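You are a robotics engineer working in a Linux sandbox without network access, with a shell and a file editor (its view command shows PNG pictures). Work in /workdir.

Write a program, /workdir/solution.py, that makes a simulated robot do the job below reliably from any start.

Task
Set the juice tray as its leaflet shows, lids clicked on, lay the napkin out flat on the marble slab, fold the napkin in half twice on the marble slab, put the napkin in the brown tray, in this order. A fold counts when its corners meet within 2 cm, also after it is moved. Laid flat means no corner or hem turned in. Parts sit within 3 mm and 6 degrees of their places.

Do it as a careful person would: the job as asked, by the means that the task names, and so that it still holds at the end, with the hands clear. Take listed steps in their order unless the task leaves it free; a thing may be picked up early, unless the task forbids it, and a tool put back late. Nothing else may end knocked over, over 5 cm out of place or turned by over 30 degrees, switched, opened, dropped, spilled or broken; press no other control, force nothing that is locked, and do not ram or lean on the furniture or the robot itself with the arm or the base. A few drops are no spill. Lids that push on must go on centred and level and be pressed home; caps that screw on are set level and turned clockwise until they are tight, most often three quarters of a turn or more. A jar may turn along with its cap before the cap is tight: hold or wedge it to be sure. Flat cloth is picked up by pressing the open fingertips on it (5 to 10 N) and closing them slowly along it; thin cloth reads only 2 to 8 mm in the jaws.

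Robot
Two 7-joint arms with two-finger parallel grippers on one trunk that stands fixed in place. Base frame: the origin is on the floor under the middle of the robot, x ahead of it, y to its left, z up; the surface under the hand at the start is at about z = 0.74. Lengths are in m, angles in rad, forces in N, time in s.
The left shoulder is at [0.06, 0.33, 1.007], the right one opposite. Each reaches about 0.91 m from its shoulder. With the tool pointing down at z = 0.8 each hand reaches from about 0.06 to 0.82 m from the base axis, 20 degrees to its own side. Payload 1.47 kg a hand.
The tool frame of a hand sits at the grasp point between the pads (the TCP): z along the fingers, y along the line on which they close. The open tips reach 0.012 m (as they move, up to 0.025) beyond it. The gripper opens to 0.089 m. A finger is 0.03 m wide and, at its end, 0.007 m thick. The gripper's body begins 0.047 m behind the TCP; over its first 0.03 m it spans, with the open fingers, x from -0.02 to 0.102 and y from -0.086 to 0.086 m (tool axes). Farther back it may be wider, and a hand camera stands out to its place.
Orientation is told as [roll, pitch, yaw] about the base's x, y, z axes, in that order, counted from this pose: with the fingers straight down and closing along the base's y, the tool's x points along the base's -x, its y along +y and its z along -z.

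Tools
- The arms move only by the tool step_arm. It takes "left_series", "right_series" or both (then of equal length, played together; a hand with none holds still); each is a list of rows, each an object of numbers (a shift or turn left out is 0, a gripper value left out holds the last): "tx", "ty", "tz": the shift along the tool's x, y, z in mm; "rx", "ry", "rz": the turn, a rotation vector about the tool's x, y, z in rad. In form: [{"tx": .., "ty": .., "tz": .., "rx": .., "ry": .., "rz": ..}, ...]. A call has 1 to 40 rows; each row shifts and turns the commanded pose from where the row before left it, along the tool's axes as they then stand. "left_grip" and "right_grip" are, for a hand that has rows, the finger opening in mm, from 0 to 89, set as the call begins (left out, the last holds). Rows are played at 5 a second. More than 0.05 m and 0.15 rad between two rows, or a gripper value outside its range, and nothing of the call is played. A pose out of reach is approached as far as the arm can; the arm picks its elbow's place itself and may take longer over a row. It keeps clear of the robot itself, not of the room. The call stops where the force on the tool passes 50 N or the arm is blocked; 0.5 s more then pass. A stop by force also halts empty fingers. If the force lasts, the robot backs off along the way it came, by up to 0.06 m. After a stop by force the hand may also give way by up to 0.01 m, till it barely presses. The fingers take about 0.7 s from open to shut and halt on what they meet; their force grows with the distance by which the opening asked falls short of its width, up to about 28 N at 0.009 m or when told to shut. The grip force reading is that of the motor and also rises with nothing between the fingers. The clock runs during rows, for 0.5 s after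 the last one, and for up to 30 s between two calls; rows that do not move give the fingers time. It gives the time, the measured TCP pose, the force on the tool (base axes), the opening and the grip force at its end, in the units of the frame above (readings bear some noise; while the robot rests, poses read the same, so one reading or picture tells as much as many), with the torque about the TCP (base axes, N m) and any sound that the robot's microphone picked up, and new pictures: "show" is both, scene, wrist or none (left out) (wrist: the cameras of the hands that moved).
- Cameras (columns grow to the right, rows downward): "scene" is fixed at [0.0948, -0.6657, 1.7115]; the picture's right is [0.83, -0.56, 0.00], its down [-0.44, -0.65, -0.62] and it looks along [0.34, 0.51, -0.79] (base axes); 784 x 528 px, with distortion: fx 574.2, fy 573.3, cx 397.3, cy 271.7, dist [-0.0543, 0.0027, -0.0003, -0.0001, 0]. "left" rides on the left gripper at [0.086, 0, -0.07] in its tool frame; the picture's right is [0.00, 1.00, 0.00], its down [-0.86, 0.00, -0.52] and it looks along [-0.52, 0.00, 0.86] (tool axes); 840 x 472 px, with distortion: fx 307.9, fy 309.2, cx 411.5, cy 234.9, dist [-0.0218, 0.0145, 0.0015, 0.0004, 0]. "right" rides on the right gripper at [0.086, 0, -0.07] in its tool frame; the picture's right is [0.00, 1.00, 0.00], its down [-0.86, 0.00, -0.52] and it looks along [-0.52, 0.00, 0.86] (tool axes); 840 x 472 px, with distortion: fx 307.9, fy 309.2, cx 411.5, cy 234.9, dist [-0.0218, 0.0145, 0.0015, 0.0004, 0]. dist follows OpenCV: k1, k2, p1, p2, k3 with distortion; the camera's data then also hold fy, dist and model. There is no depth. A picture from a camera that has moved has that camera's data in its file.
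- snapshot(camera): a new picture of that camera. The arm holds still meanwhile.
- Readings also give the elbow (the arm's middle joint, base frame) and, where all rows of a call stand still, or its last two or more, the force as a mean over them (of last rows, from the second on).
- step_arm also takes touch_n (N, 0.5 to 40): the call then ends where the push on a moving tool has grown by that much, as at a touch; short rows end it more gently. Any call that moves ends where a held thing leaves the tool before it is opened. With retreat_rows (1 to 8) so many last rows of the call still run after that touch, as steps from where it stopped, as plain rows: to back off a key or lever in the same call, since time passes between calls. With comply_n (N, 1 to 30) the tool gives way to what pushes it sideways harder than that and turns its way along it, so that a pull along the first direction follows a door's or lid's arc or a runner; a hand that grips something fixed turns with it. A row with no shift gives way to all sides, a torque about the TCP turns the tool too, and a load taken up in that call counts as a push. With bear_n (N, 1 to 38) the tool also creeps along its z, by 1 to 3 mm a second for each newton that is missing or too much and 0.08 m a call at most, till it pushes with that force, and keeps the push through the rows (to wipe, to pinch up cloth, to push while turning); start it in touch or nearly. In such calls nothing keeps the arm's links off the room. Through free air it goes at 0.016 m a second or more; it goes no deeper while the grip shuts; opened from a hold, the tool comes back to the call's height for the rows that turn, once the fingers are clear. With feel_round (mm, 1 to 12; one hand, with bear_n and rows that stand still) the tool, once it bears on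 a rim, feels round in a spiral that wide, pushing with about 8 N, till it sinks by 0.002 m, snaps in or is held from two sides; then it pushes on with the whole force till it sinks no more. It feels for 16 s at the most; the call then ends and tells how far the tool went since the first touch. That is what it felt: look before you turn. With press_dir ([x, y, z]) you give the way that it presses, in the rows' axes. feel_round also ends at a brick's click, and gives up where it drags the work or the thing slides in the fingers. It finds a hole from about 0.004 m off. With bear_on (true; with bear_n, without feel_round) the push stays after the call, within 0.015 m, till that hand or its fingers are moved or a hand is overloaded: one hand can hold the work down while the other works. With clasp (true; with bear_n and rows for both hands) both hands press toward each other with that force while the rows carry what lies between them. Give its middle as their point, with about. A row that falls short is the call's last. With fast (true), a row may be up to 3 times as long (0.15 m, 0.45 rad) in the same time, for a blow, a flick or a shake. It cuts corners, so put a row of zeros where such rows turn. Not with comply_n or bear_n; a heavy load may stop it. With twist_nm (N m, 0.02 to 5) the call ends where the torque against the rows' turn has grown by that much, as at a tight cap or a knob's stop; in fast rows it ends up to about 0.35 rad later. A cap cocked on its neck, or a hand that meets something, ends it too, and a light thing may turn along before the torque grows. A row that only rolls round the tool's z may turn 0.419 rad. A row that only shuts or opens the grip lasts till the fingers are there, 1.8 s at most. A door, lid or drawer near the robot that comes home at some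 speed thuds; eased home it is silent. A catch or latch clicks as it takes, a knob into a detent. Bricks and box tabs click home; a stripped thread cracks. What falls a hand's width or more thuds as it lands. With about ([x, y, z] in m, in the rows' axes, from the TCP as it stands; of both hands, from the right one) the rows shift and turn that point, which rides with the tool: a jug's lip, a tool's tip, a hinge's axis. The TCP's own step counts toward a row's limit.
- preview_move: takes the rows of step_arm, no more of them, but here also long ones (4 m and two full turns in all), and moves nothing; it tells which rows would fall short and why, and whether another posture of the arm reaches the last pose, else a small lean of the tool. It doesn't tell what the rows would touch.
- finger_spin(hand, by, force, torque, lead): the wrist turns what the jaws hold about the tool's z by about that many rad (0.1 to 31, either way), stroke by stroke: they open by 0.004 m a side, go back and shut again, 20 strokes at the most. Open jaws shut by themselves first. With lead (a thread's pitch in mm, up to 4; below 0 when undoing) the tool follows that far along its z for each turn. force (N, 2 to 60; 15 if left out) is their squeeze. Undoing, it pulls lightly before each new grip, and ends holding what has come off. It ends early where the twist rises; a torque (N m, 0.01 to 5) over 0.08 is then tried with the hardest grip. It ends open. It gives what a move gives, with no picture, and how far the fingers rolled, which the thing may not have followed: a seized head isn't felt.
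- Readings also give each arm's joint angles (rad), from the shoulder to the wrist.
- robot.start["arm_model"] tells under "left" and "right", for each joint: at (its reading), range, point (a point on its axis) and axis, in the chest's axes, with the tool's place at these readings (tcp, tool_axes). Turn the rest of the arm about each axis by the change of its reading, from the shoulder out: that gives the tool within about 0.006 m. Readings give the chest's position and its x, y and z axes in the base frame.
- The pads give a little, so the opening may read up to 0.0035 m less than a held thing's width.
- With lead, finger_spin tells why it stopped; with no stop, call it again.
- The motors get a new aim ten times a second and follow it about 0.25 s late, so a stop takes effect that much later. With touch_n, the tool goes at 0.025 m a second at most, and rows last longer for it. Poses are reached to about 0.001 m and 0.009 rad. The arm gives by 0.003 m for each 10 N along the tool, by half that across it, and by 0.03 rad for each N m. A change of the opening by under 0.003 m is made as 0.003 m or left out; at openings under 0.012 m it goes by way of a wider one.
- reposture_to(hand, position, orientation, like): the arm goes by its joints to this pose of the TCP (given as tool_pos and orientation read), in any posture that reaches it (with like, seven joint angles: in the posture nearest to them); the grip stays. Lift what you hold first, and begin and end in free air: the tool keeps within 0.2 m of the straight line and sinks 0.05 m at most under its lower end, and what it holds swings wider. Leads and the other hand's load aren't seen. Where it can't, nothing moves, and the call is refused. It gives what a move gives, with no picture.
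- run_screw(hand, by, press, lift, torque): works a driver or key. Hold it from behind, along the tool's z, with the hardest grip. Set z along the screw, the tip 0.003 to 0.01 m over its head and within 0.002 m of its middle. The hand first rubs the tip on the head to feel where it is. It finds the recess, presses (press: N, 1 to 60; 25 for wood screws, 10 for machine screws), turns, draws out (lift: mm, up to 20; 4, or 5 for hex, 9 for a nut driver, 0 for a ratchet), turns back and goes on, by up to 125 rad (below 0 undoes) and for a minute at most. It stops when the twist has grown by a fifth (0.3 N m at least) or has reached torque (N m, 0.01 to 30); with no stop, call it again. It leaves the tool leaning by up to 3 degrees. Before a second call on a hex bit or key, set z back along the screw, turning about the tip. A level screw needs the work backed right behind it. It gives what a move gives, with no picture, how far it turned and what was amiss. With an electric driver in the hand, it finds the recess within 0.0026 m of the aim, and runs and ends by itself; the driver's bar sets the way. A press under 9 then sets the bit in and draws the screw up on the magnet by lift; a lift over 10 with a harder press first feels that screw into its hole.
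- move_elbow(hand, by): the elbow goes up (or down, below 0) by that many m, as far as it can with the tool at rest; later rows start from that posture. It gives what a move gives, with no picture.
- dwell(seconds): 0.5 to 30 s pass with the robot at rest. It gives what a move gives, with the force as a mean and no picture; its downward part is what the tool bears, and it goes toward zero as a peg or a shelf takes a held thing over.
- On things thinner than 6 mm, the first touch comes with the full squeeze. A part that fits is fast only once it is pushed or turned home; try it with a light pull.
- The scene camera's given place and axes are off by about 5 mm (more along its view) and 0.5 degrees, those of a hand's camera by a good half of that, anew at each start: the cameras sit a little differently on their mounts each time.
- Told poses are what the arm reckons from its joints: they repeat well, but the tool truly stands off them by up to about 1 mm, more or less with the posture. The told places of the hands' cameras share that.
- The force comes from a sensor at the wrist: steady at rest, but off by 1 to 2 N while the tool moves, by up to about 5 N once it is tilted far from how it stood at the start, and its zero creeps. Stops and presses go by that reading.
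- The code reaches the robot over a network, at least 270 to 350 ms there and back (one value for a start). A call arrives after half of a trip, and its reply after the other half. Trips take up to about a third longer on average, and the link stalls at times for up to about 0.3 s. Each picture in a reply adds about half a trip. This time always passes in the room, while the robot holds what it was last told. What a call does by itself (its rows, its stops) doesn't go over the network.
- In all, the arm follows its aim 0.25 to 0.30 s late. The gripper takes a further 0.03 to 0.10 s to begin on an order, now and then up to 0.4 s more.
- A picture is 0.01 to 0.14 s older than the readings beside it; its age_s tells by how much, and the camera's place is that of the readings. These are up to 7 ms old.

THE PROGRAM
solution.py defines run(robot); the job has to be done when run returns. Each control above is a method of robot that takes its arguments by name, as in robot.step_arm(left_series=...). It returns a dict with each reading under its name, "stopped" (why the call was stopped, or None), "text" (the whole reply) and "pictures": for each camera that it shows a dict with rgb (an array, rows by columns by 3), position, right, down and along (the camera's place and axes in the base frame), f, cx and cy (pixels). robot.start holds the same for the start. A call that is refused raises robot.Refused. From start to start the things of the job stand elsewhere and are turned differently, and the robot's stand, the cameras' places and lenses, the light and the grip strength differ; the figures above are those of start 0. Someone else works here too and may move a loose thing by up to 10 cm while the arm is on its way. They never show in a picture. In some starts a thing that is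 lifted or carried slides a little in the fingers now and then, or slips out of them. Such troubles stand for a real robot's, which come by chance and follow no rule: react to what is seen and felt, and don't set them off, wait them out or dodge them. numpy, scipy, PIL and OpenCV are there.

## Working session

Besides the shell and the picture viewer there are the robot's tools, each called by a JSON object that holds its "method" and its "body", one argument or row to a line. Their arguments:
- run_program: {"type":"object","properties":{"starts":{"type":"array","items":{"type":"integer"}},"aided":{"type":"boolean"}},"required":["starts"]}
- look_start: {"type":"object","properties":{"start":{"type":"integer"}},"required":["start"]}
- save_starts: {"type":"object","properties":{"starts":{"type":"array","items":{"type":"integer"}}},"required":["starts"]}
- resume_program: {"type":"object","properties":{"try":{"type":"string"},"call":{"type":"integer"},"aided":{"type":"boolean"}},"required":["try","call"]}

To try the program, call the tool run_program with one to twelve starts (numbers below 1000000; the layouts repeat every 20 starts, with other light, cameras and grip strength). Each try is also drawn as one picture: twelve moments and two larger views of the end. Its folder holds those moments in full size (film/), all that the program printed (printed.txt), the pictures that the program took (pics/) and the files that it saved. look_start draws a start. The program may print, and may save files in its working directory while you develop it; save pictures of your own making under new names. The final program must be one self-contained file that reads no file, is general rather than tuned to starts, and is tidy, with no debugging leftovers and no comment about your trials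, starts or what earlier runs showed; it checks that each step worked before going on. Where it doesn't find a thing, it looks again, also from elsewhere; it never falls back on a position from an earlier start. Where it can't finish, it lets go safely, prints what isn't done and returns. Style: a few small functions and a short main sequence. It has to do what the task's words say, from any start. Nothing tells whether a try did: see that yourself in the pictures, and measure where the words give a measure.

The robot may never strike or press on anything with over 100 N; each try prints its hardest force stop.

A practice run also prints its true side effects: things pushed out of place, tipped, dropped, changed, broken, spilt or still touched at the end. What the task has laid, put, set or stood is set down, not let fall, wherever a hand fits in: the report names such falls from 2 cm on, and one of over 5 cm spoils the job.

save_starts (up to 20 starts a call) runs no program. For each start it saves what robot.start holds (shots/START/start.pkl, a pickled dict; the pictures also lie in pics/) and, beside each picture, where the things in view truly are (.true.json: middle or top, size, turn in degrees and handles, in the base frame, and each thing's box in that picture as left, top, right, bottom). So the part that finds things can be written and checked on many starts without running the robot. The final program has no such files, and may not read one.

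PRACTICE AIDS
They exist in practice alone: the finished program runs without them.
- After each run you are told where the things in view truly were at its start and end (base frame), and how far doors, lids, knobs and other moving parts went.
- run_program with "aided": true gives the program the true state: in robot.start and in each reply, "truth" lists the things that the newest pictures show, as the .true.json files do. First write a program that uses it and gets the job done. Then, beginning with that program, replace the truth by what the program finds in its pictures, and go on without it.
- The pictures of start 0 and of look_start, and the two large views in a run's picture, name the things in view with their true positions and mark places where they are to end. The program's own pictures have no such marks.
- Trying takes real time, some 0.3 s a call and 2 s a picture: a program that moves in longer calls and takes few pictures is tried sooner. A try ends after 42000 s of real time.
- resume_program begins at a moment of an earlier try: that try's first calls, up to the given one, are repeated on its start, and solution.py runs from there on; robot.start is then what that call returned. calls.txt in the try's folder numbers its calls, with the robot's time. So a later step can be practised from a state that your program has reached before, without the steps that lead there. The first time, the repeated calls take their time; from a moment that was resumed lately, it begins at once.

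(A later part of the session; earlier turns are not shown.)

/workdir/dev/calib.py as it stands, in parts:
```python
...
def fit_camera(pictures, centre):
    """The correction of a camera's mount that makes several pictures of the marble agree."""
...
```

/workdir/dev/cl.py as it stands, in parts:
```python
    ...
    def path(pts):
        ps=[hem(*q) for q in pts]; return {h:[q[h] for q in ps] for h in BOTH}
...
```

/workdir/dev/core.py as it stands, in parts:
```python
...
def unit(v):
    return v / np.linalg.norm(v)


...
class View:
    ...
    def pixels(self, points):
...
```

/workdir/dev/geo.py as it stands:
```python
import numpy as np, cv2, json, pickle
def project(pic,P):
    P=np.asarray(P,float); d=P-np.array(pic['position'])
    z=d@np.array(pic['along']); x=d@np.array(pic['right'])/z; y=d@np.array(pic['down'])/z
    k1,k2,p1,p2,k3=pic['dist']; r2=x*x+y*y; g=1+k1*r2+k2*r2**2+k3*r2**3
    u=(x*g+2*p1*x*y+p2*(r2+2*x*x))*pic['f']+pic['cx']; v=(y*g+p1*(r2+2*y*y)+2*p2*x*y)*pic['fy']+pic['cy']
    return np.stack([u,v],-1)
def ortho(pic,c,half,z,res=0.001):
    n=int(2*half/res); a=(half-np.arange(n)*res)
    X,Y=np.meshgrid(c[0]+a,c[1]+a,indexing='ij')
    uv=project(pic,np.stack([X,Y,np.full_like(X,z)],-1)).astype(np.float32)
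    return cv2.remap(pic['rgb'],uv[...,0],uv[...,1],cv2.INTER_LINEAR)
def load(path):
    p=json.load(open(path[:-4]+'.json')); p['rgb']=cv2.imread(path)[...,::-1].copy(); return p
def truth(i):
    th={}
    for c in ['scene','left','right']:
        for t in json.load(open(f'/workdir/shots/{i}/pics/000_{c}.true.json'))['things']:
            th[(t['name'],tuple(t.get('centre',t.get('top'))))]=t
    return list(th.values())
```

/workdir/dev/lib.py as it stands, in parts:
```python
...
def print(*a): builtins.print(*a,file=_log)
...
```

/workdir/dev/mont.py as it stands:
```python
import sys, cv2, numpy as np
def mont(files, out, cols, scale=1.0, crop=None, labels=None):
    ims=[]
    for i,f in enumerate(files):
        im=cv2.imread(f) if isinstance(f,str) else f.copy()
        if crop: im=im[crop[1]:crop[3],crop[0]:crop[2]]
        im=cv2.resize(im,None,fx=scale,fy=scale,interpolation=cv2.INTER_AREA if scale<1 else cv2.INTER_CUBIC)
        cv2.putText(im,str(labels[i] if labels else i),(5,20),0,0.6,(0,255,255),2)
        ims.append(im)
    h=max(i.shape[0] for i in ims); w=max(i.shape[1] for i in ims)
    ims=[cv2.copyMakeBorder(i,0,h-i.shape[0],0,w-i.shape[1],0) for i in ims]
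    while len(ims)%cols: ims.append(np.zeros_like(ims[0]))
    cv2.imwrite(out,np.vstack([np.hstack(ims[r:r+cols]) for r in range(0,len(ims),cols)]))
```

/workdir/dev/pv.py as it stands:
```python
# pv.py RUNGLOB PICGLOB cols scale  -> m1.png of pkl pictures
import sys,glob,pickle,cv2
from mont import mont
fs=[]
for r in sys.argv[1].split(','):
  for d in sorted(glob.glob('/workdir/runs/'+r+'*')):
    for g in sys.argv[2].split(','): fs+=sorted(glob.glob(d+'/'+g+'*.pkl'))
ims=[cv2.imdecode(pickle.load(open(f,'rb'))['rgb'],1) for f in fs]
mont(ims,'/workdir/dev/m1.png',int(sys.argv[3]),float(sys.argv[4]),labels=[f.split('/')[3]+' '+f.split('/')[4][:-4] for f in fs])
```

```bash
cd /workdir/dev; sed -i "s#glob.glob('/workdir/runs/'+r+'\*')#glob.glob('/workdir/runs/'+r+('' if 'start' in r else '*'))#" pv.py; python pv.py 039_start1 'p0[4-9]*' 2 1.0; cat layouts.py | head -30
```

```text
from geo import *
for i in range(20):
    th=truth(i); print('--',i)
    s=''
    for t in th:
        c=t.get('centre',t.get('top'))
        s+=f"{t['name']}:{int(c[0]*1000)},{int(c[1]*1000)}" + (f" y{t['yaw']:.0f}" if t['name'] in('leaflet','steel straw holder') else '')+'; '
    print(s.replace('steel ','').replace('juice ','').replace('white spice ','').replace('cup lid','lid'))
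```

View /workdir/dev/m1.png

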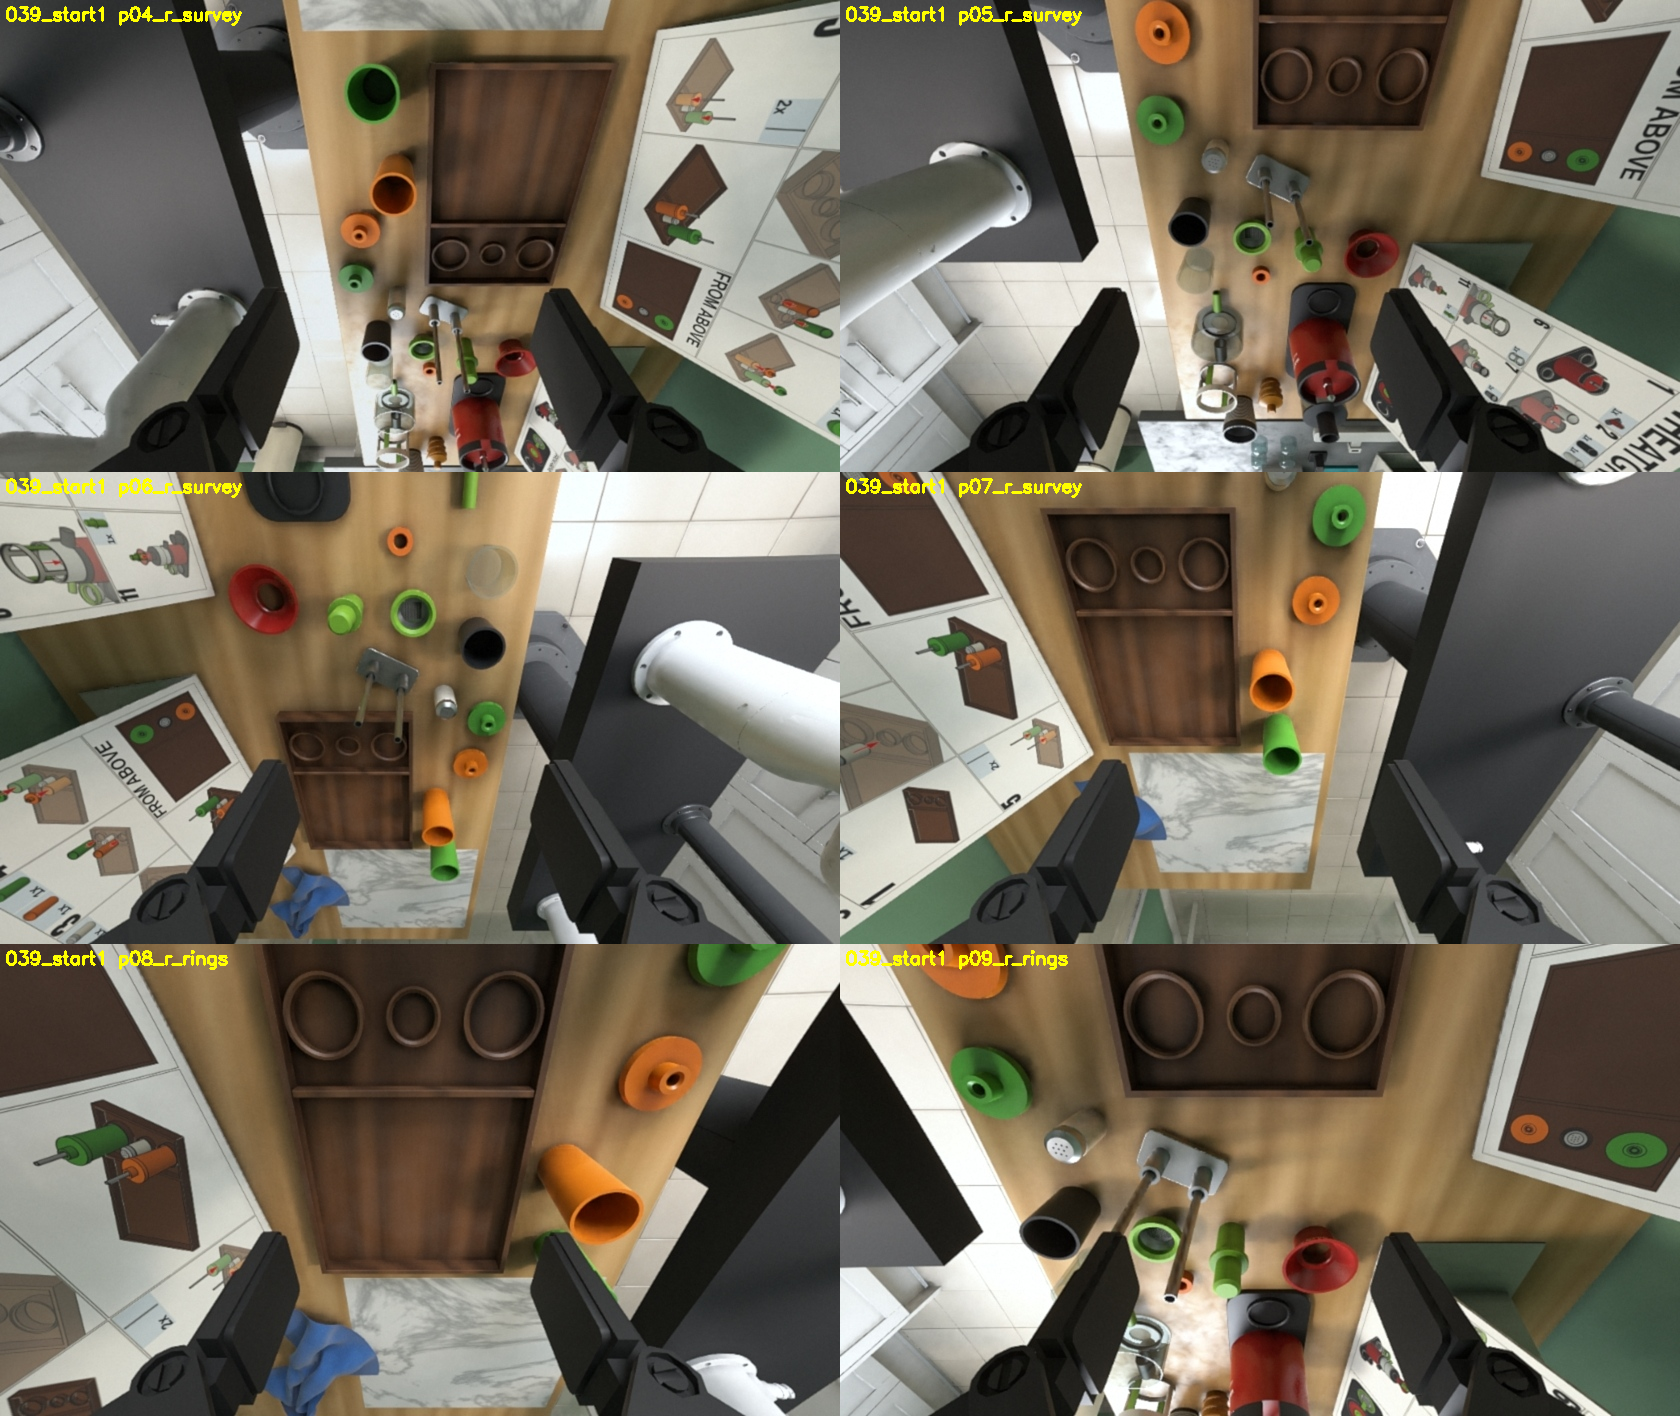

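```bash
cd /workdir/dev; python pv.py 039_start1 'p1[0-7]*,p2[2-5]*,p3[0-3]*' 4 0.55; python layouts.py | cut -c1-420 | grep -v '^--' | head -4
```

```text
shaker:586,-488; green cup:370,-88; straw:481,-467; orange cup:328,-184; straw:525,-466; green lid:360,-432; orange lid:386,-344; napkin:685,177; marble slab:465,125; brown tray:545,-185; clear shot beaker:355,-607; clear juicing bowl:380,-750; black pulp beaker:355,-522; orange shaft seal:455,-635; green froth sieve:440,-555; white wiper cage:370,-905; 
shaker:394,-280; green cup:380,45; straw:456,-309; orange cup:398,-60; straw:496,-329; green lid:326,-241; orange lid:342,-150; napkin:705,302; marble slab:465,275; brown tray:545,-35; brown tray:545,-90; straw holder:476,-319 y-117; black pulp beaker:355,-372; green pusher:520,-410; green froth sieve:440,-405; clear shot beaker:355,-457; 
shaker:531,-290; green cup:402,-131; straw:618,-294; orange cup:400,89; straw:661,-303; green lid:428,-217; orange lid:401,-297; napkin:708,332; marble slab:515,275; brown tray:595,-35; clear juicing bowl:430,-600; white wiper cage:420,-755; clear shot beaker:405,-457; orange shaft seal:505,-485; black pulp beaker:405,-372; red juicer base:615,-635; 
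shaker:444,-357; green cup:329,44; straw:551,-393; orange cup:312,-68; straw:594,-383; green lid:319,-308; orange lid:317,-189; napkin:658,247; marble slab:415,225; brown tray:495,-85; brown tray:495,-140; green pusher:470,-460; black pulp beaker:305,-422; straw holder:573,-388 y-77; green froth sieve:390,-455; leaflet:754,-33 y-89; 
```

View /workdir/dev/m1.png

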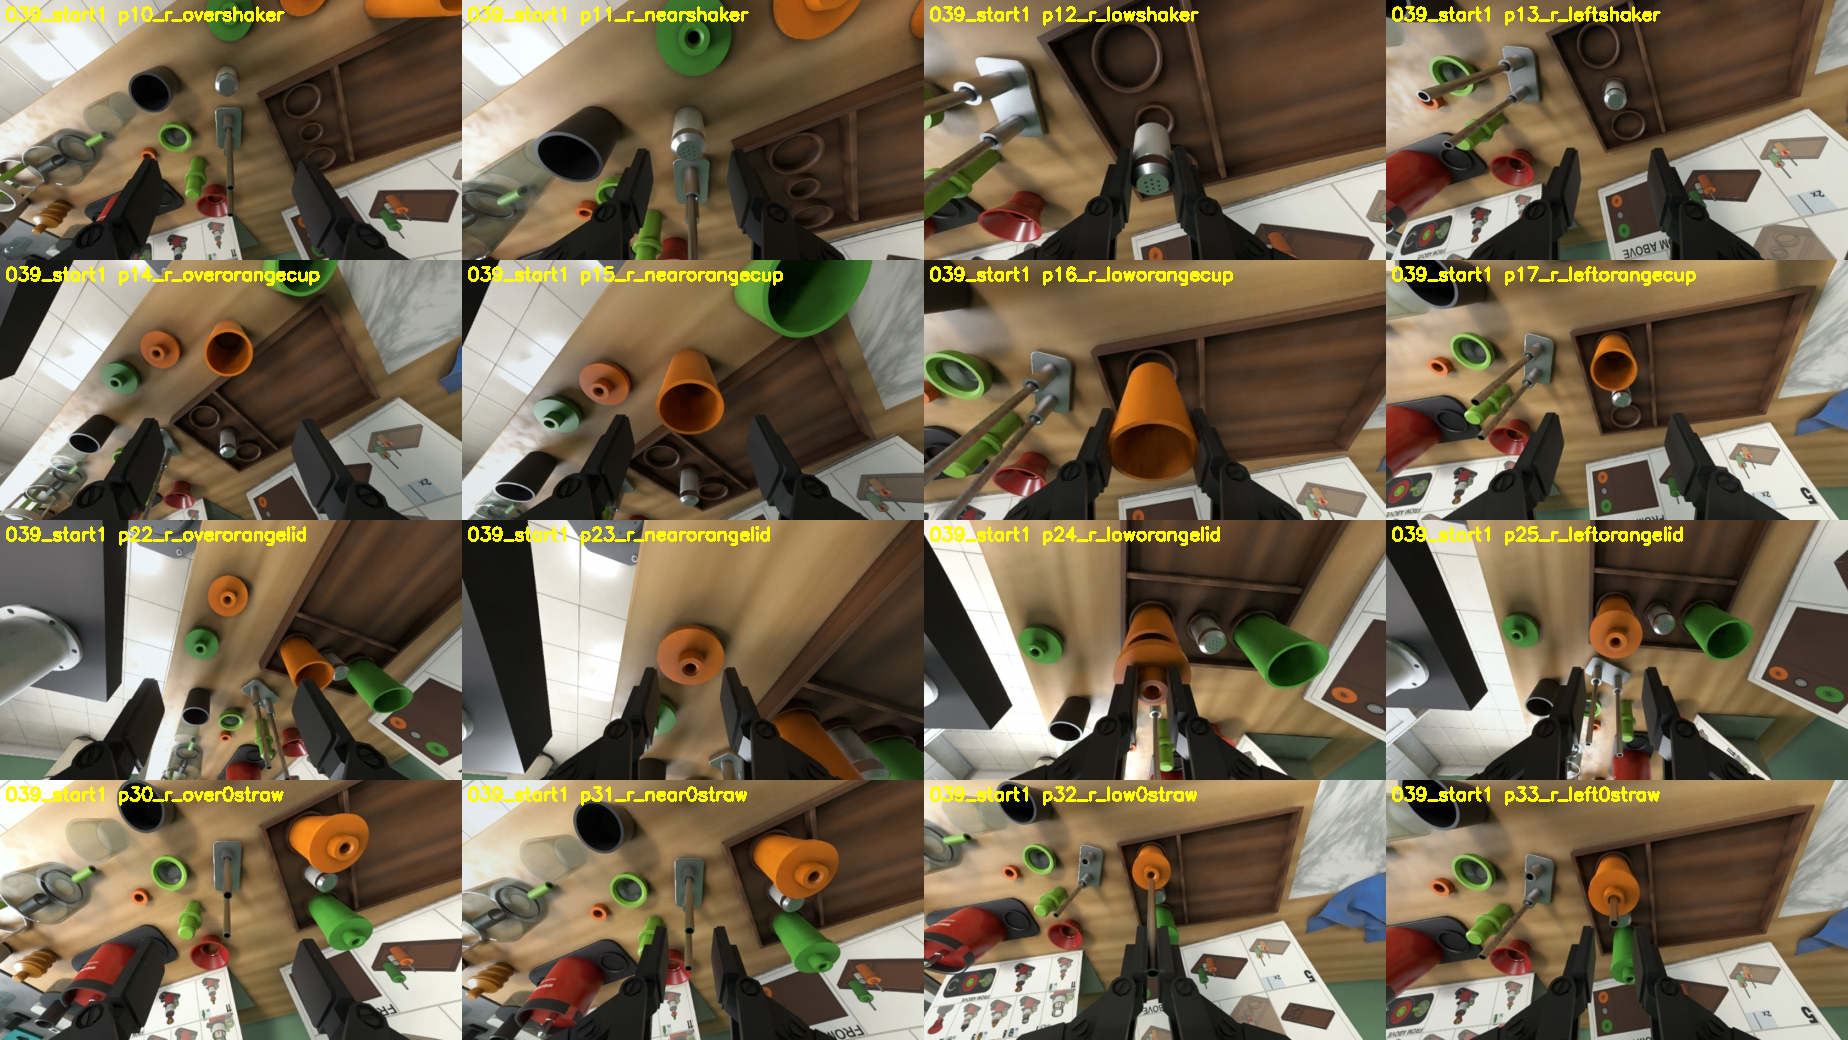

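```bash
cd /workdir/dev; cat > data.py <<'E'
import sys,glob,pickle,os; sys.path.insert(0,'/workdir/dev')
from core import *
np.set_printoptions(precision=4,suppress=True,linewidth=200)
def mm(v,d=0):
    v=np.round(np.array(v,float)*1000,d)
    return str((v.astype(int) if d==0 else v).tolist()).replace(' ','')
def loadpic(fn):
    p=pickle.load(open(fn,'rb')); p['rgb']=cv2.imdecode(p['rgb'],1)[...,::-1].copy(); p['name']=fn.split('/')[-2]+'/'+fn.split('/')[-1][:-4]; return p
def files(run,g): return sorted(glob.glob(f'/workdir/runs/{run}/*{g}*.pkl'))
RUNS=['038_start0']+[f'039_start{i}' for i in range(1,13)]+['038_start14']
def fix_of(run,h='r'):
    fn=f'/workdir/runs/{run}/fix_{h}.npy'
    if not os.path.exists(fn):
        from calib import fit_camera
        np.save(fn,fit_camera([loadpic(f) for f in files(run,h+'_marble')],(0.43,0.2)))
    return np.load(fn)
def views(run,g,V=None): return [(V or View)(loadpic(f),fix_of(run,f.split('/')[-1][4])) for f in files(run,g)]
def tr(v,name): return [t for t in v.picture['truth'] or [] if t['name']==name]
def crop(v,centre,half_px,scale,draw=[]):
    u=v.pixels(np.array(centre)); M=np.array([[scale,0,-(u[0]-half_px)*scale],[0,scale,-(u[1]-half_px)*scale]])
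    im=cv2.warpAffine(v.rgb[...,::-1].copy(),M,(int(2*half_px*scale),)*2,flags=cv2.INTER_CUBIC)
    for pts,col in draw:
        for q in v.pixels(pts).reshape(-1,2): cv2.circle(im,tuple(np.round((M@np.r_[q,1])*16).astype(int)),16,col,-1,cv2.LINE_AA,4)
    return im
def ring(c,r,z,n=36):
    a=np.linspace(0,2*np.pi,n,endpoint=False); return np.c_[c[0]+r*np.cos(a),c[1]+r*np.sin(a),np.full(n,z)]
E
cat mont.py; time python - <<'E'
from data import *
for r in RUNS: print(r,mm(fix_of(r),1))
E
```

```text
import sys, cv2, numpy as np
def mont(files, out, cols, scale=1.0, crop=None, labels=None):
    ims=[]
    for i,f in enumerate(files):
        im=cv2.imread(f) if isinstance(f,str) else f.copy()
        if crop: im=im[crop[1]:crop[3],crop[0]:crop[2]]
        im=cv2.resize(im,None,fx=scale,fy=scale,interpolation=cv2.INTER_AREA if scale<1 else cv2.INTER_CUBIC)
        cv2.putText(im,str(labels[i] if labels else i),(5,20),0,0.6,(0,255,255),2)
        ims.append(im)
    h=max(i.shape[0] for i in ims); w=max(i.shape[1] for i in ims)
    ims=[cv2.copyMakeBorder(i,0,h-i.shape[0],0,w-i.shape[1],0) for i in ims]
    while len(ims)%cols: ims.append(np.zeros_like(ims[0]))
    cv2.imwrite(out,np.vstack([np.hstack(ims[r:r+cols]) for r in range(0,len(ims),cols)]))
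038_start0 [1.7,3.4,2.9,5.5,-7.1,4.1]
039_start1 [-1.5,1.3,1.5,-0.4,1.8,-1.7]
039_start2 [1.9,1.0,-3.4,0.7,-1.2,2.2]
039_start3 [-3.3,1.5,-2.9,-5.7,-1.0,-0.4]
039_start4 [0.3,-0.3,1.0,1.3,4.8,2.1]
039_start5 [-0.5,-4.0,0.1,-4.5,-3.7,2.9]
039_start6 [-2.3,-6.1,15.5,-8.6,7.2,-17.0]
039_start7 [-0.0,-0.6,3.3,2.0,2.2,-3.2]
039_start8 [-2.8,-1.0,1.9,-2.9,6.2,-2.6]
039_start9 [3.6,-0.3,-3.0,-5.5,-3.4,13.3]
039_start10 [1.2,0.4,-0.8,-0.4,2.0,1.7]
039_start11 [-1.0,1.1,-2.8,-2.7,-3.3,-0.4]
039_start12 [0.8,-1.2,9.1,-2.1,2.0,-5.8]
038_start14 [1.0,0.5,-1.1,-4.9,3.9,-5.5]
real	0m8.914s
user	0m8.426s
sys	0m1.072s
```

```bash
cd /workdir/dev; cat > s1.py <<'E'
from data import *
from mont import mont
ims=[]
def show(run,g,name,circles,half,k=0,z0=None):
    v=views(run,g)[0]; t=tr(v,name)[k]; c=t['centre']; z0=z0 or t['foot_top_z'][0]
    ims.append(crop(v,c,half,300/half,[(ring(c,r/1000,z0+h/1000,20),(255,0,255)) for r,h in circles]))
R='039_start1'
show(R,'nearshaker','white spice shaker',[(15,0),(15,40),(14,54)],60)
show(R,'lowshaker','white spice shaker',[(15,0),(15,40),(14,54)],90)
show(R,'nearorangecup','orange juice cup',[(23,0),(27,85),(24.5,85)],100)
show(R,'nearorangelid','orange cup lid',[(29,0),(29,14),(10.8,14),(10.8,28),(5,28)],80)
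show(R,'leftgreenlid','green cup lid',[(29,0),(29,14),(10.8,14),(10.8,28),(5,28)],80)
v=views(R,'lowshaker')[0]
ims.append(crop(v,(0.476,-0.319,0.8),110,300/110))
mont(ims,'m1.png',3,1.0)
E
python s1.py
```

```text
(no output)
```

View /workdir/dev/m1.png

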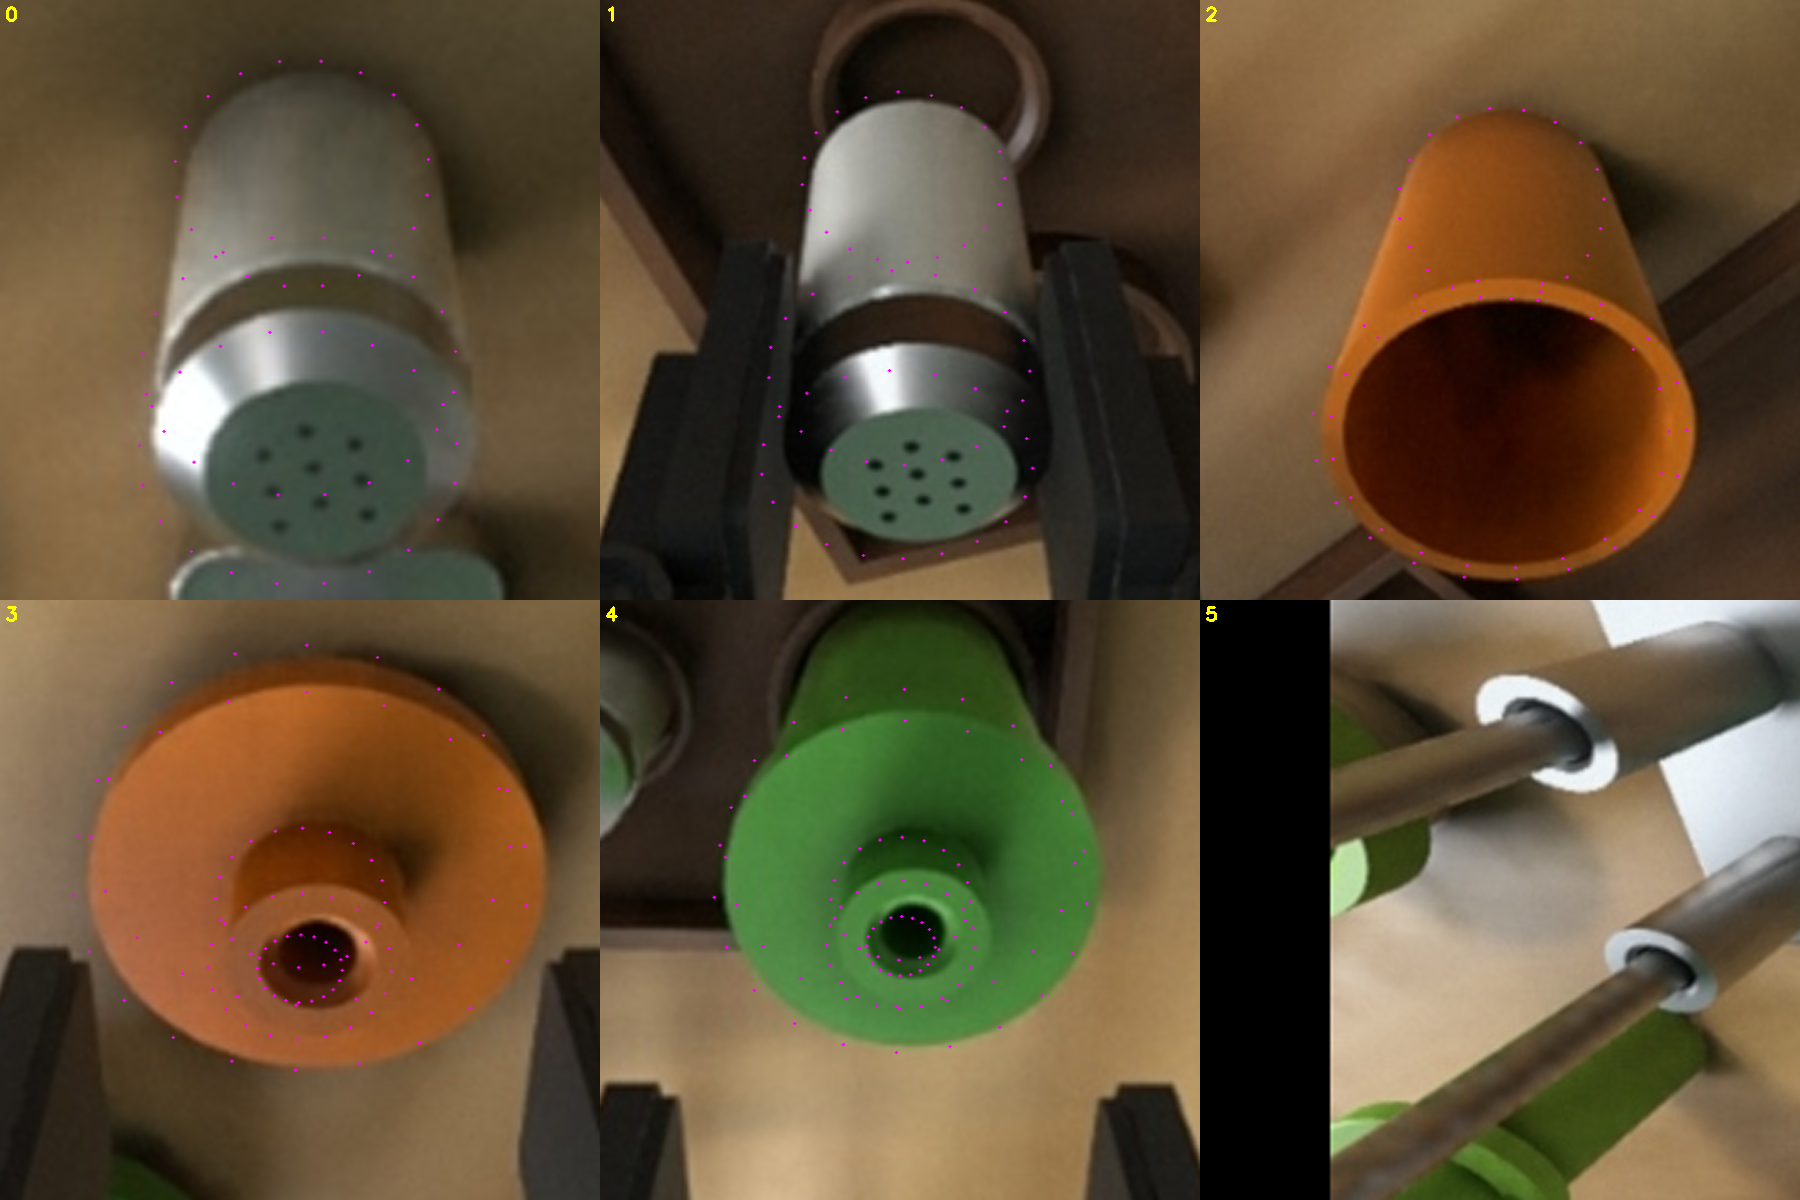

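```bash
cd /workdir/runs; for r in 038_start0 038_start14 039_start{1..12}; do echo -n "$r: "; grep -h 'held' $r/log.txt | grep -v '^\[' | awk '{n=NF; printf "%s%s ", $(n-4), ($(n-2)>1?"t"$(n-2):"")}'; echo; done; echo; for r in 039_start{1..12}; do echo -n "$r: "; grep -hE '^   (press|touch)' $r/log.txt | awk '{ if($1=="touch") printf " | T%s",$2; else printf " %s%s%s",$2,$3,($NF=="snap"?"*":"")}'; echo; done; for r in 039_start{1..12}; do echo -n "$r: "; grep -hE '^   (down)' $r/log.txt | awk '{printf " %s",$2}'; echo; done
```

```text
038_start0: [1,0,-29] [2,0,-43] [1,0,-44] [0,1,-44] [0,1,-38] [-1,0,-38] [88,32,-212]t84 [52,235,-77]t88 [-1,0,-38] [0,0,-39] [-1,0,-38] [-1,0,-38] [0,1,-27] [0,0,-27] [-1,0,-27] [0,1,-27] [0,0,-30] [1,1,-30] [0,0,-30] [-1,1,-30] [3,1,-52] [3,1,-52] [1,4,-53] [2,2,-52] [0,1,-70] [0,0,-70] [-1,0,-70] [-1,0,-71] 
038_start14: [0,0,-30] [-1,1,-30] [-1,0,-30] [0,-1,-31] [0,1,-38] [-1,1,-37] [0,1,-38] [0,1,-38] [-1,2,-38] [-1,1,-37] [-2,0,-37] [-1,0,-38] [-1,2,-26] [0,2,-27] [-2,2,-26] [-1,2,-27] [-5,-2,-29] [-5,-2,-28] [-4,-2,-29] [-5,-2,-29] [5,2,-53] [5,3,-53] [4,4,-54] [4,4,-53] [0,1,-69] [0,0,-69] [-1,0,-70] [0,0,-69] 
039_start1: [1,-1,-31] [-1,-1,-38] [0,-1,-38] [0,0,-27] [0,-1,-27] [0,-1,-68] [0,-1,-69] 
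039_start2: [0,0,-30] [0,1,-36] [0,0,-39] [0,-1,-27] [0,0,-27] [1,0,-69] [0,0,-69] 
039_start3: [1,-1,-31] [1,1,-37] [-1,1,-38] [0,-1,-27] [0,1,-26] [1,0,-70] [0,1,-70] 
039_start4: [0,-1,-31] [-1,0,-38] [-1,-1,-33] [-1,0,-27] [0,0,-26] [0,-1,-70] [0,0,-69] 
039_start5: [0,-2,-32] [1,-1,-38] [1,-1,-37] [0,-1,-27] [0,-2,-27] [2,0,-70] [1,-1,-69] 
039_start6: [0,-3,-30] [-1,0,-38] [0,-1,-38] [0,0,-27] [1,-1,-27] [-1,-1,-70] [0,0,-69] 
039_start7: [0,1,-30] [0,1,-37] [-1,1,-38] [-2,0,-29] [-1,0,-26] [0,0,-70] [1,1,-70] 
039_start8: [0,0,-31] [0,2,-38] [1,1,-37] [0,0,-27] [0,0,-26] [0,0,-70] [0,1,-70] 
039_start9: [0,0,-28] [0,0,-37] [0,1,-37] [0,0,-26] [1,1,-27] [1,1,-70] [0,0,-70] 
039_start10: [1,0,-30] [0,0,-38] [1,0,-37] [0,1,-26] [1,1,-26] [2,1,-72] [1,0,-70] 
039_start11: [0,0,-30] [0,0,-38] [0,0,-38] [0,0,-28] [-1,0,-26] [1,1,-71] [0,0,-69] 
039_start12: [1,1,-30] [-1,1,-38] [0,0,-37] [0,1,-27] [0,1,-27] [1,1,-69] [-1,2,-70] 

039_start1:  | T[0.4,0.4,2.3] 12[0.9,0.4,0.8]* | T[-0.3,0.5,2.4] 12[0.9,0.7,2.1] 24[0.2,0.9,-0.9]*
039_start2:  | T[-0.2,0.2,1.6] 12[0.4,0.3,0.7] 24[0.1,0.1,-1.5]* | T[0.2,-0.1,2.0] 12[0.2,-0.1,0.5]*
039_start3:  | T[0.7,0.3,1.6] 12[1.2,0.7,1.3] 24[0.7,0.6,-1.0]* | T[-0.2,0.6,4.2] 12[1.5,0.6,0.2] 24[1.2,0.3,-1.2]*
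039_start4:  | T[-0.2,-0.1,1.3] 12[1.5,0.7,1.0] 24[2.0,1.2,-0.8]* | T[0.4,-0.3,0.9] 12[0.7,-0.2,-0.4]*
039_start5:  | T[0.1,0.5,1.0] 12[0.4,0.5,-0.2]* | T[-0.6,0.8,1.9] 12[0.5,1.2,1.4] 24[-0.4,1.8,-0.1]*
039_start6:  | T[0.0,0.9,2.0] 12[0.5,0.7,1.7] 24[1.1,0.9,-0.9]* | T[0.1,-0.2,2.0] 12[1.2,0.9,1.2] 24[0.6,1.2,-1.5]*
039_start7:  | T[0.2,-0.2,2.1] 12[0.6,0.1,1.8] 24[0.2,-0.2,-1.9]* | T[0.6,0.1,0.9] 12[1.1,0.3,0.6] 24[2.0,0.2,-2.3]*
039_start8:  | T[0.2,0.1,2.1] 12[0.6,0.3,1.9] 24[0.6,0.4,-0.8]* | T[1.5,0.2,0.9] 12[2.2,0.7,0.4] 24[1.7,0.8,-0.7]*
039_start9:  | T[-0.3,0.3,1.6] 12[1.0,0.3,0.2]* | T[0.3,-0.6,1.9] 12[0.8,-0.4,1.4] 24[-0.2,-0.3,-1.0]*
039_start10:  | T[0.3,0.2,1.0] 12[1.9,0.2,0.5] 24[1.9,-0.4,-1.0]* | T[0.2,0.4,1.5] 12[0.9,0.2,1.0] 24[0.4,0.2,0.2]*
039_start11:  | T[0.6,-0.2,3.1] 12[1.1,-0.3,2.7] 24[0.9,-0.3,-0.5]* | T[0.0,-0.1,1.4] 12[0.5,0.4,0.0]*
039_start12:  | T[0.7,0.3,1.1] 12[1.1,0.6,-0.3]* | T[0.5,-0.3,2.0] 12[1.0,0.0,1.6] 24[0.9,-0.1,-1.2]*
039_start1:  [-0.7,-0.3,8.3] [0.6,-0.3,0.4] [0.7,0.3,0.5] [0.1,0.3,-0.1] [0.3,-0.2,0.2]
039_start2:  [-0.5,0.7,-0.3] [1.0,-0.6,-1.7] [-0.1,0.5,0.5] [0.4,0.0,-0.5] [0.3,0.8,0.3]
039_start3:  [-0.3,0.7,2.6] [-0.3,-0.2,-0.8] [0.1,-0.5,-0.0] [0.8,-0.1,101.6] [0.4,1.0,0.0]
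039_start4:  [-0.5,0.5,0.1] [0.7,-0.4,-0.1] [-0.1,0.7,-4.2] [0.2,0.1,0.4] [-0.1,0.6,-0.3]
039_start5:  [-0.3,0.8,1.9] [0.4,0.4,0.3] [0.8,-0.5,8.2] [0.0,-0.1,0.6] [0.1,0.0,-0.7]
039_start6:  [0.1,1.0,8.3] [-0.1,0.5,1.3] [-0.3,-0.2,0.1] [0.5,0.8,1.1] [0.5,0.6,-0.8]
039_start7:  [0.3,0.4,-0.2] [0.6,0.3,-1.0] [0.3,0.2,0.2] [0.9,0.6,0.9] [0.8,-1.2,0.0]
039_start8:  [-0.6,-0.1,0.3] [0.9,-0.1,0.7] [-1.0,-0.7,-1.1] [0.2,0.3,-0.1] [-0.3,-0.2,0.6]
039_start9:  [-0.2,0.2,-1.2] [0.3,0.2,-1.7] [0.7,0.0,-0.3] [0.0,0.4,0.1] [0.6,-0.5,0.1]
039_start10:  [0.3,0.1,0.8] [0.5,0.2,0.8] [0.0,0.3,-0.3] [-0.2,0.5,1.7] [-0.3,-0.1,0.2]
039_start11:  [0.4,0.0,0.3] [0.7,0.5,0.3] [-0.0,-0.1,0.1] [0.6,0.4,1.5] [-0.1,-0.1,-0.4]
039_start12:  [0.4,0.2,0.1] [0.0,0.3,0.4] [0.6,0.3,-0.9] [-0.3,0.2,-0.9] [0.2,0.3,101.9]
```

```bash
cd /workdir/dev; cat > edge.py <<'E'
from data import *
from functools import cached_property
class EView(View):
    @cached_property
    def edges(self):
        """For each pixel, how clear an edge lies there, as a vector at twice its normal's angle."""
        smooth = cv2.GaussianBlur(np.log(self.rgb.astype(np.float32) + 25), (0, 0), 0.8)
        gx, gy = (cv2.Sobel(smooth, -1, *order, scale=0.125) for order in ((1, 0), (0, 1)))
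        energy = (gx * gx + gy * gy).sum(-1)
        doubled = np.dstack([(gx * gx - gy * gy).sum(-1), 2 * (gx * gy).sum(-1)])
        return doubled / (0.6 * energy + 1.2 * cv2.GaussianBlur(energy, (0, 0), 3) + 4e-4)[..., None]

    def support(self, strokes):
        """How well edges follow strokes (poses, strokes, 2 ends, 3), and which strokes are in the picture."""
        ends = self.pixels(strokes).astype(np.float32)
        middle, run = ends.mean(2), ends[:, :, 1] - ends[:, :, 0]
        found = cv2.remap(self.edges, middle, None, cv2.INTER_LINEAR)
        x, y = run[..., 0], run[..., 1]
        inside = ((middle > 0) & (middle < self.rgb.shape[1::-1])).all(-1)
        return (found[..., 0] * (y * y - x * x) - found[..., 1] * 2 * x * y) / (x * x + y * y + 1e-6), inside
def curve(start,end,count):
    p=np.linspace(start,end,count+1); return np.stack([p[:-1]*0.6+p[1:]*0.4,p[:-1]*0.4+p[1:]*0.6],1)
def circle(r,h,n=20,a=np.pi): return curve((r/1000,h/1000,-a),(r/1000,h/1000,a),n)
def arc(r,h,n=8): return circle(r,h,n,1.25)
def sides(r0,h0,r1,h1,n=5): return np.concatenate([curve((r0/1000,h0/1000,a),(r1/1000,h1/1000,a),n) for a in (-1.45,1.45)])
def strokes(shape,bases,axes,eye):
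    axes=np.broadcast_to(axes,bases.shape)
    side=np.cross(axes,eye-bases); side/=np.linalg.norm(side,axis=-1,keepdims=True)+1e-9
    r,h,a=np.moveaxis(shape,-1,0)
    local=np.stack([r*np.cos(a),r*np.sin(a),h,np.ones_like(h)],-1).reshape(-1,4)
    return (local@np.stack([np.cross(side,axes),side,axes,bases],1)).reshape(len(bases),-1,2,3)
UP=vec(0,0,1)
def score(vs,shape,bases,axes=UP):
    tot=0;seen=0
    for v in vs:
        e,i=v.support(strokes(shape,bases,axes,v.origin)); tot=tot+e.mean(1); seen=seen+i.mean(1)
    return tot/np.maximum(seen,1)
def around(c,half,step,dims=2):
    g=np.arange(-half,half+1e-9,step); m=np.meshgrid(*[g if k<dims else [0.] for k in range(3)]); return c+np.stack(m,-1).reshape(-1,3)
def refine(vs,shape,c,half=0.006,dims=2):
    step=half/8
    for k in range(3):
        b=around(c,half,step,dims); s=score(vs,shape,b); c=b[s.argmax()]; half=step*1.5; step/=3
    return c,s.max()
E
cat > s2.py <<'E'
from edge import *
from mont import mont
good=[r for r in RUNS if r[:3]=='039' and r[-2:] not in('t6',)]
spec={'cup':(['nearorangecup','overorangecup','neargreencup'],np.r_[circle(27,85),circle(24,85)],(15,32),(-5,92)),
'lid':(['nearorangelid','neargreenlid','overgreenlid'],np.r_[circle(28.5,12),circle(10.5,28)],(2,33),(-5,35)),
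'shaker':(['nearshaker','overshaker'],np.r_[circle(9.5,54),arc(15,40)],(5,19),(-5,60))}
N={'cup':'juice cup','lid':'cup lid','shaker':'spice shaker'}
ims=[]
for kind,(tags,shape,rr,hh) in spec.items():
    rs=np.arange(*rr,0.25); hs=np.arange(*hh,0.5); acc=np.zeros((2,len(hs),len(rs))); n=0
    for run in good:
        for tag in tags:
            v=views(run,tag,EView)[-1]; col='orange' if 'orange' in tag else 'green' if 'green' in tag else 'white'
            t=tr(v,col+' '+N[kind])[0]; c=at(t['centre'],0.74)
            for k,(a0,a1) in enumerate([(-1.4,1.4),(1.74,4.54)]):
                sh=np.concatenate([curve((r/1000,h/1000,a0),(r/1000,h/1000,a1),10) for h in hs for r in rs])
                st=strokes(sh,c[None],UP,v.origin).reshape(-1,10,2,3)
                acc[k]+=v.support(st)[0].mean(1).reshape(len(hs),len(rs))
            n+=1
    acc/=n
    for k in range(2):
        a=acc[k]; pk=np.argwhere((a==ndimage.maximum_filter(a,5))&(a>0.2)); print(kind,['near','far'][k],[(rs[j].item(),hs[i].item(),round(a[i,j].item(),2)) for i,j in pk])
        ims.append(cv2.resize(cv2.cvtColor(np.clip(a*300,0,255).astype(np.uint8)[::-1],cv2.COLOR_GRAY2BGR),None,fx=2,fy=4))
mont(ims,'m1.png',6,1.0)
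E
time python s2.py
```

```text
cup near [(23.0, -5.0, 0.39), (25.0, 8.5, 0.34), (24.75, 65.0, 0.2), (25.0, 67.5, 0.21), (22.25, 79.5, 0.35), (25.5, 86.0, 0.39), (29.0, 88.0, 0.22)]
cup far [(18.25, 12.5, 0.22), (28.75, 71.0, 0.26), (25.5, 81.5, 0.41), (23.75, 86.0, 0.41), (21.25, 86.5, 0.37)]
lid near [(28.75, -2.0, 0.43), (9.0, 9.5, 0.28), (30.0, 9.5, 0.44), (11.0, 12.0, 0.31), (30.5, 13.5, 0.45), (11.0, 15.5, 0.29), (12.25, 18.5, 0.28), (6.5, 20.0, 0.26), (5.5, 25.0, 0.31), (12.5, 27.0, 0.28), (13.0, 32.5, 0.21)]
lid far [(28.5, 13.5, 0.45), (10.0, 23.0, 0.26), (4.5, 24.0, 0.29), (13.75, 24.0, 0.23), (3.0, 25.5, 0.29), (18.5, 26.0, 0.23), (12.25, 26.5, 0.23), (16.0, 27.0, 0.23), (5.0, 27.5, 0.34), (8.75, 28.0, 0.28), (11.75, 31.5, 0.26), (4.25, 33.0, 0.21), (8.25, 33.0, 0.26)]
shaker near [(15.5, -4.0, 0.35), (13.25, -3.5, 0.36), (16.0, 4.0, 0.37), (14.0, 38.5, 0.33), (13.25, 39.5, 0.33), (13.75, 43.5, 0.33), (14.75, 47.0, 0.35)]
shaker far [(11.75, 50.5, 0.36)]
real	0m43.666s
user	1m0.251s
sys	0m0.878s
```

```bash
cd /workdir/dev; cat > s3.py <<'E'
from edge import *
import os; os.environ['OMP_NUM_THREADS']='1'
good=[r for r in RUNS if r[:3]=='039' and r[-2:] not in('t6',)]
spec={'cup':(['nearorangecup','overorangecup','neargreencup','overgreencup'],[(circle,27,85),(circle,24,85),(arc,22,0)]),
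'lid':(['nearorangelid','neargreenlid','overgreenlid'],[(circle,28.5,12),(arc,28.5,0),(circle,10.5,28),(arc,10.5,13),(circle,6,28),(circle,4.5,26)]),
'shaker':(['nearshaker','overshaker'],[(circle,9.5,54),(arc,14.5,39),(arc,14.5,47),(arc,14.5,0)])}
N={'cup':'juice cup','lid':'cup lid','shaker':'spice shaker'}
for kind,(tags,cs) in spec.items():
    I=[]
    for run in good:
        for tag in tags:
            v=views(run,tag,EView)[-1]; col='orange' if 'orange' in tag else 'green' if 'green' in tag else 'white'
            I.append([v,at(tr(v,col+' '+N[kind])[0]['centre'],0.74),None,run,tag])
    for it in range(4):
        shape=np.concatenate([f(r,h) for f,r,h in cs])
        for i in I: i[2],s=refine([i[0]],shape,i[1],0.004); i.append(s)
        new=[]
        for f,r,h in cs:
            g=[(r+a,h+b) for a in np.arange(-1,1.01,0.25) for b in np.arange(-3,3.01,0.5)]
            if f is arc: g=[(r,h+b) for b in np.arange(-3,3.01,0.25)]
            sh=np.concatenate([f(*q) for q in g]); acc=0
            for v,_,c,*_ in I: acc=acc+v.support(strokes(sh,c[None],UP,v.origin).reshape(len(g),-1,2,3))[0].mean(1)
            k=acc.argmax(); new.append((f,*g[k],acc[k]/len(I)))
        print(kind,[(f.__name__,float(r),float(h),round(float(s),2)) for f,r,h,s in new]); cs=[n[:3] for n in new]
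    for run in good:
        print(run,' '.join(mm([(i[2]-i[1])[:2]@unit(i[0].axes[:2,0]),(i[2]-i[1])[:2]@unit(i[0].axes[:2,2])],1)+f'{i[-1]:.2f}' for i in I if i[3]==run))
E
time python s3.py
```

```text
cup [('circle', 27.0, 85.0, 0.49), ('circle', 23.5, 85.0, 0.82), ('arc', 22.0, -2.5, 0.52)]
cup [('circle', 27.0, 85.0, 0.49), ('circle', 23.5, 85.0, 0.86), ('arc', 22.0, -2.5, 0.53)]
cup [('circle', 27.0, 85.0, 0.49), ('circle', 23.5, 85.0, 0.86), ('arc', 22.0, -2.5, 0.53)]
cup [('circle', 27.0, 85.0, 0.49), ('circle', 23.5, 85.0, 0.86), ('arc', 22.0, -2.5, 0.53)]
039_start1 [1.2,-0.1]0.77 [1.2,0.4]0.68 [0.7,1.9]0.70 [0.2,1.9]0.65
039_start2 [-1.7,-2.6]0.55 [-1.8,-1.1]0.68 [-0.9,-2.8]0.47 [-1.6,-2.0]0.66
039_start3 [-0.1,0.7]0.77 [-0.3,0.9]0.65 [2.8,0.9]0.70 [2.6,0.8]0.64
039_start4 [-1.3,-1.2]0.75 [-1.5,-1.6]0.71 [2.3,-1.0]0.69 [2.5,-1.4]0.62
039_start5 [-1.2,-3.9]0.43 [-1.1,-4.2]0.48 [-1.5,-0.3]0.45 [-2.6,-1.1]0.47
039_start7 [1.0,-2.8]0.61 [0.9,-2.1]0.72 [1.8,0.5]0.52 [1.6,1.0]0.63
039_start8 [1.7,-2.0]0.71 [1.9,-1.8]0.68 [0.5,2.2]0.76 [0.4,2.2]0.61
039_start9 [0.7,1.9]0.76 [0.9,2.2]0.70 [0.4,3.0]0.72 [0.9,2.8]0.68
039_start10 [1.3,-1.9]0.75 [1.5,-1.6]0.70 [1.1,-1.9]0.76 [0.5,-1.7]0.64
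039_start11 [-1.4,-0.4]0.65 [-1.3,-0.4]0.70 [-1.8,0.1]0.66 [-2.0,0.0]0.63
039_start12 [2.6,-3.2]0.55 [2.9,-2.0]0.73 [3.2,-0.2]0.56 [3.1,0.5]0.64
lid [('circle', 29.0, 13.5, 0.68), ('arc', 28.5, 3.0, 0.57), ('circle', 11.0, 28.0, 0.57), ('arc', 10.5, 13.0, 0.54), ('circle', 5.0, 25.5, 0.7), ('circle', 4.5, 26.0, 0.78)]
lid [('circle', 29.0, 13.5, 0.69), ('arc', 28.5, 5.0, 0.62), ('circle', 11.0, 28.0, 0.59), ('arc', 10.5, 13.0, 0.55), ('circle', 4.75, 26.0, 0.81), ('circle', 4.75, 26.0, 0.81)]
lid [('circle', 28.75, 14.0, 0.68), ('arc', 28.5, 5.25, 0.62), ('circle', 11.0, 28.0, 0.6), ('arc', 10.5, 13.25, 0.55), ('circle', 4.75, 26.0, 0.82), ('circle', 4.75, 26.0, 0.82)]
lid [('circle', 28.75, 14.0, 0.69), ('arc', 28.5, 5.5, 0.62), ('circle', 11.0, 28.0, 0.6), ('arc', 10.5, 13.25, 0.55), ('circle', 4.75, 26.0, 0.82), ('circle', 4.75, 26.0, 0.82)]
039_start1 [2.1,-0.9]0.74 [2.3,-1.3]0.70 [2.3,-0.5]0.69
039_start2 [2.1,-3.8]0.66 [0.5,-5.0]0.66 [0.7,-2.8]0.80
039_start3 [0.4,1.4]0.67 [-0.9,-0.8]0.75 [-0.8,-1.1]0.74
039_start4 [0.8,-1.4]0.64 [-1.3,-0.8]0.76 [-1.5,-1.3]0.68
039_start5 [-0.2,-2.6]0.61 [1.5,-2.5]0.64 [0.9,-3.9]0.78
039_start7 [-0.6,-2.5]0.64 [-1.1,-1.5]0.64 [-1.4,-0.5]0.70
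039_start8 [-1.3,1.4]0.71 [-1.9,1.4]0.73 [-2.1,1.5]0.70
039_start9 [-2.4,1.2]0.78 [-1.0,-3.0]0.74 [-0.9,-2.9]0.79
039_start10 [1.7,-0.7]0.63 [-0.4,1.0]0.71 [-0.8,0.8]0.70
039_start11 [-0.4,-2.6]0.70 [2.0,-1.5]0.72 [1.5,-1.4]0.74
039_start12 [1.8,0.3]0.71 [-2.4,-1.3]0.72 [-3.0,0.2]0.78
shaker [('circle', 10.0, 52.0, 0.56), ('arc', 14.5, 39.5, 0.67), ('arc', 14.5, 47.5, 0.57), ('arc', 14.5, -2.75, 0.61)]
shaker [('circle', 10.0, 52.0, 0.59), ('arc', 14.5, 39.5, 0.67), ('arc', 14.5, 47.5, 0.63), ('arc', 14.5, -2.75, 0.63)]
shaker [('circle', 10.0, 52.0, 0.59), ('arc', 14.5, 39.5, 0.67), ('arc', 14.5, 47.5, 0.63), ('arc', 14.5, -2.75, 0.63)]
shaker [('circle', 10.0, 52.0, 0.59), ('arc', 14.5, 39.5, 0.67), ('arc', 14.5, 47.5, 0.63), ('arc', 14.5, -2.75, 0.63)]
039_start1 [1.5,2.6]0.77 [1.3,2.0]0.61
039_start2 [-2.1,-0.6]0.72 [-2.0,-0.5]0.60
039_start3 [0.8,3.2]0.58 [0.5,2.2]0.51
039_start4 [-1.4,0.2]0.52 [-1.0,-1.0]0.49
039_start5 [2.7,-0.1]0.61 [2.6,-2.4]0.60
039_start7 [-0.6,1.1]0.76 [-0.8,1.4]0.61
039_start8 [-0.3,-0.6]0.69 [-0.4,-1.1]0.54
039_start9 [1.7,2.7]0.70 [1.7,2.3]0.62
039_start10 [-0.0,-0.8]0.55 [-0.3,-1.2]0.47
039_start11 [2.2,-0.1]0.75 [1.7,-0.4]0.62
039_start12 [-1.3,0.8]0.73 [-2.2,0.6]0.58
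real	0m7.420s
user	0m7.307s
sys	0m0.237s
```

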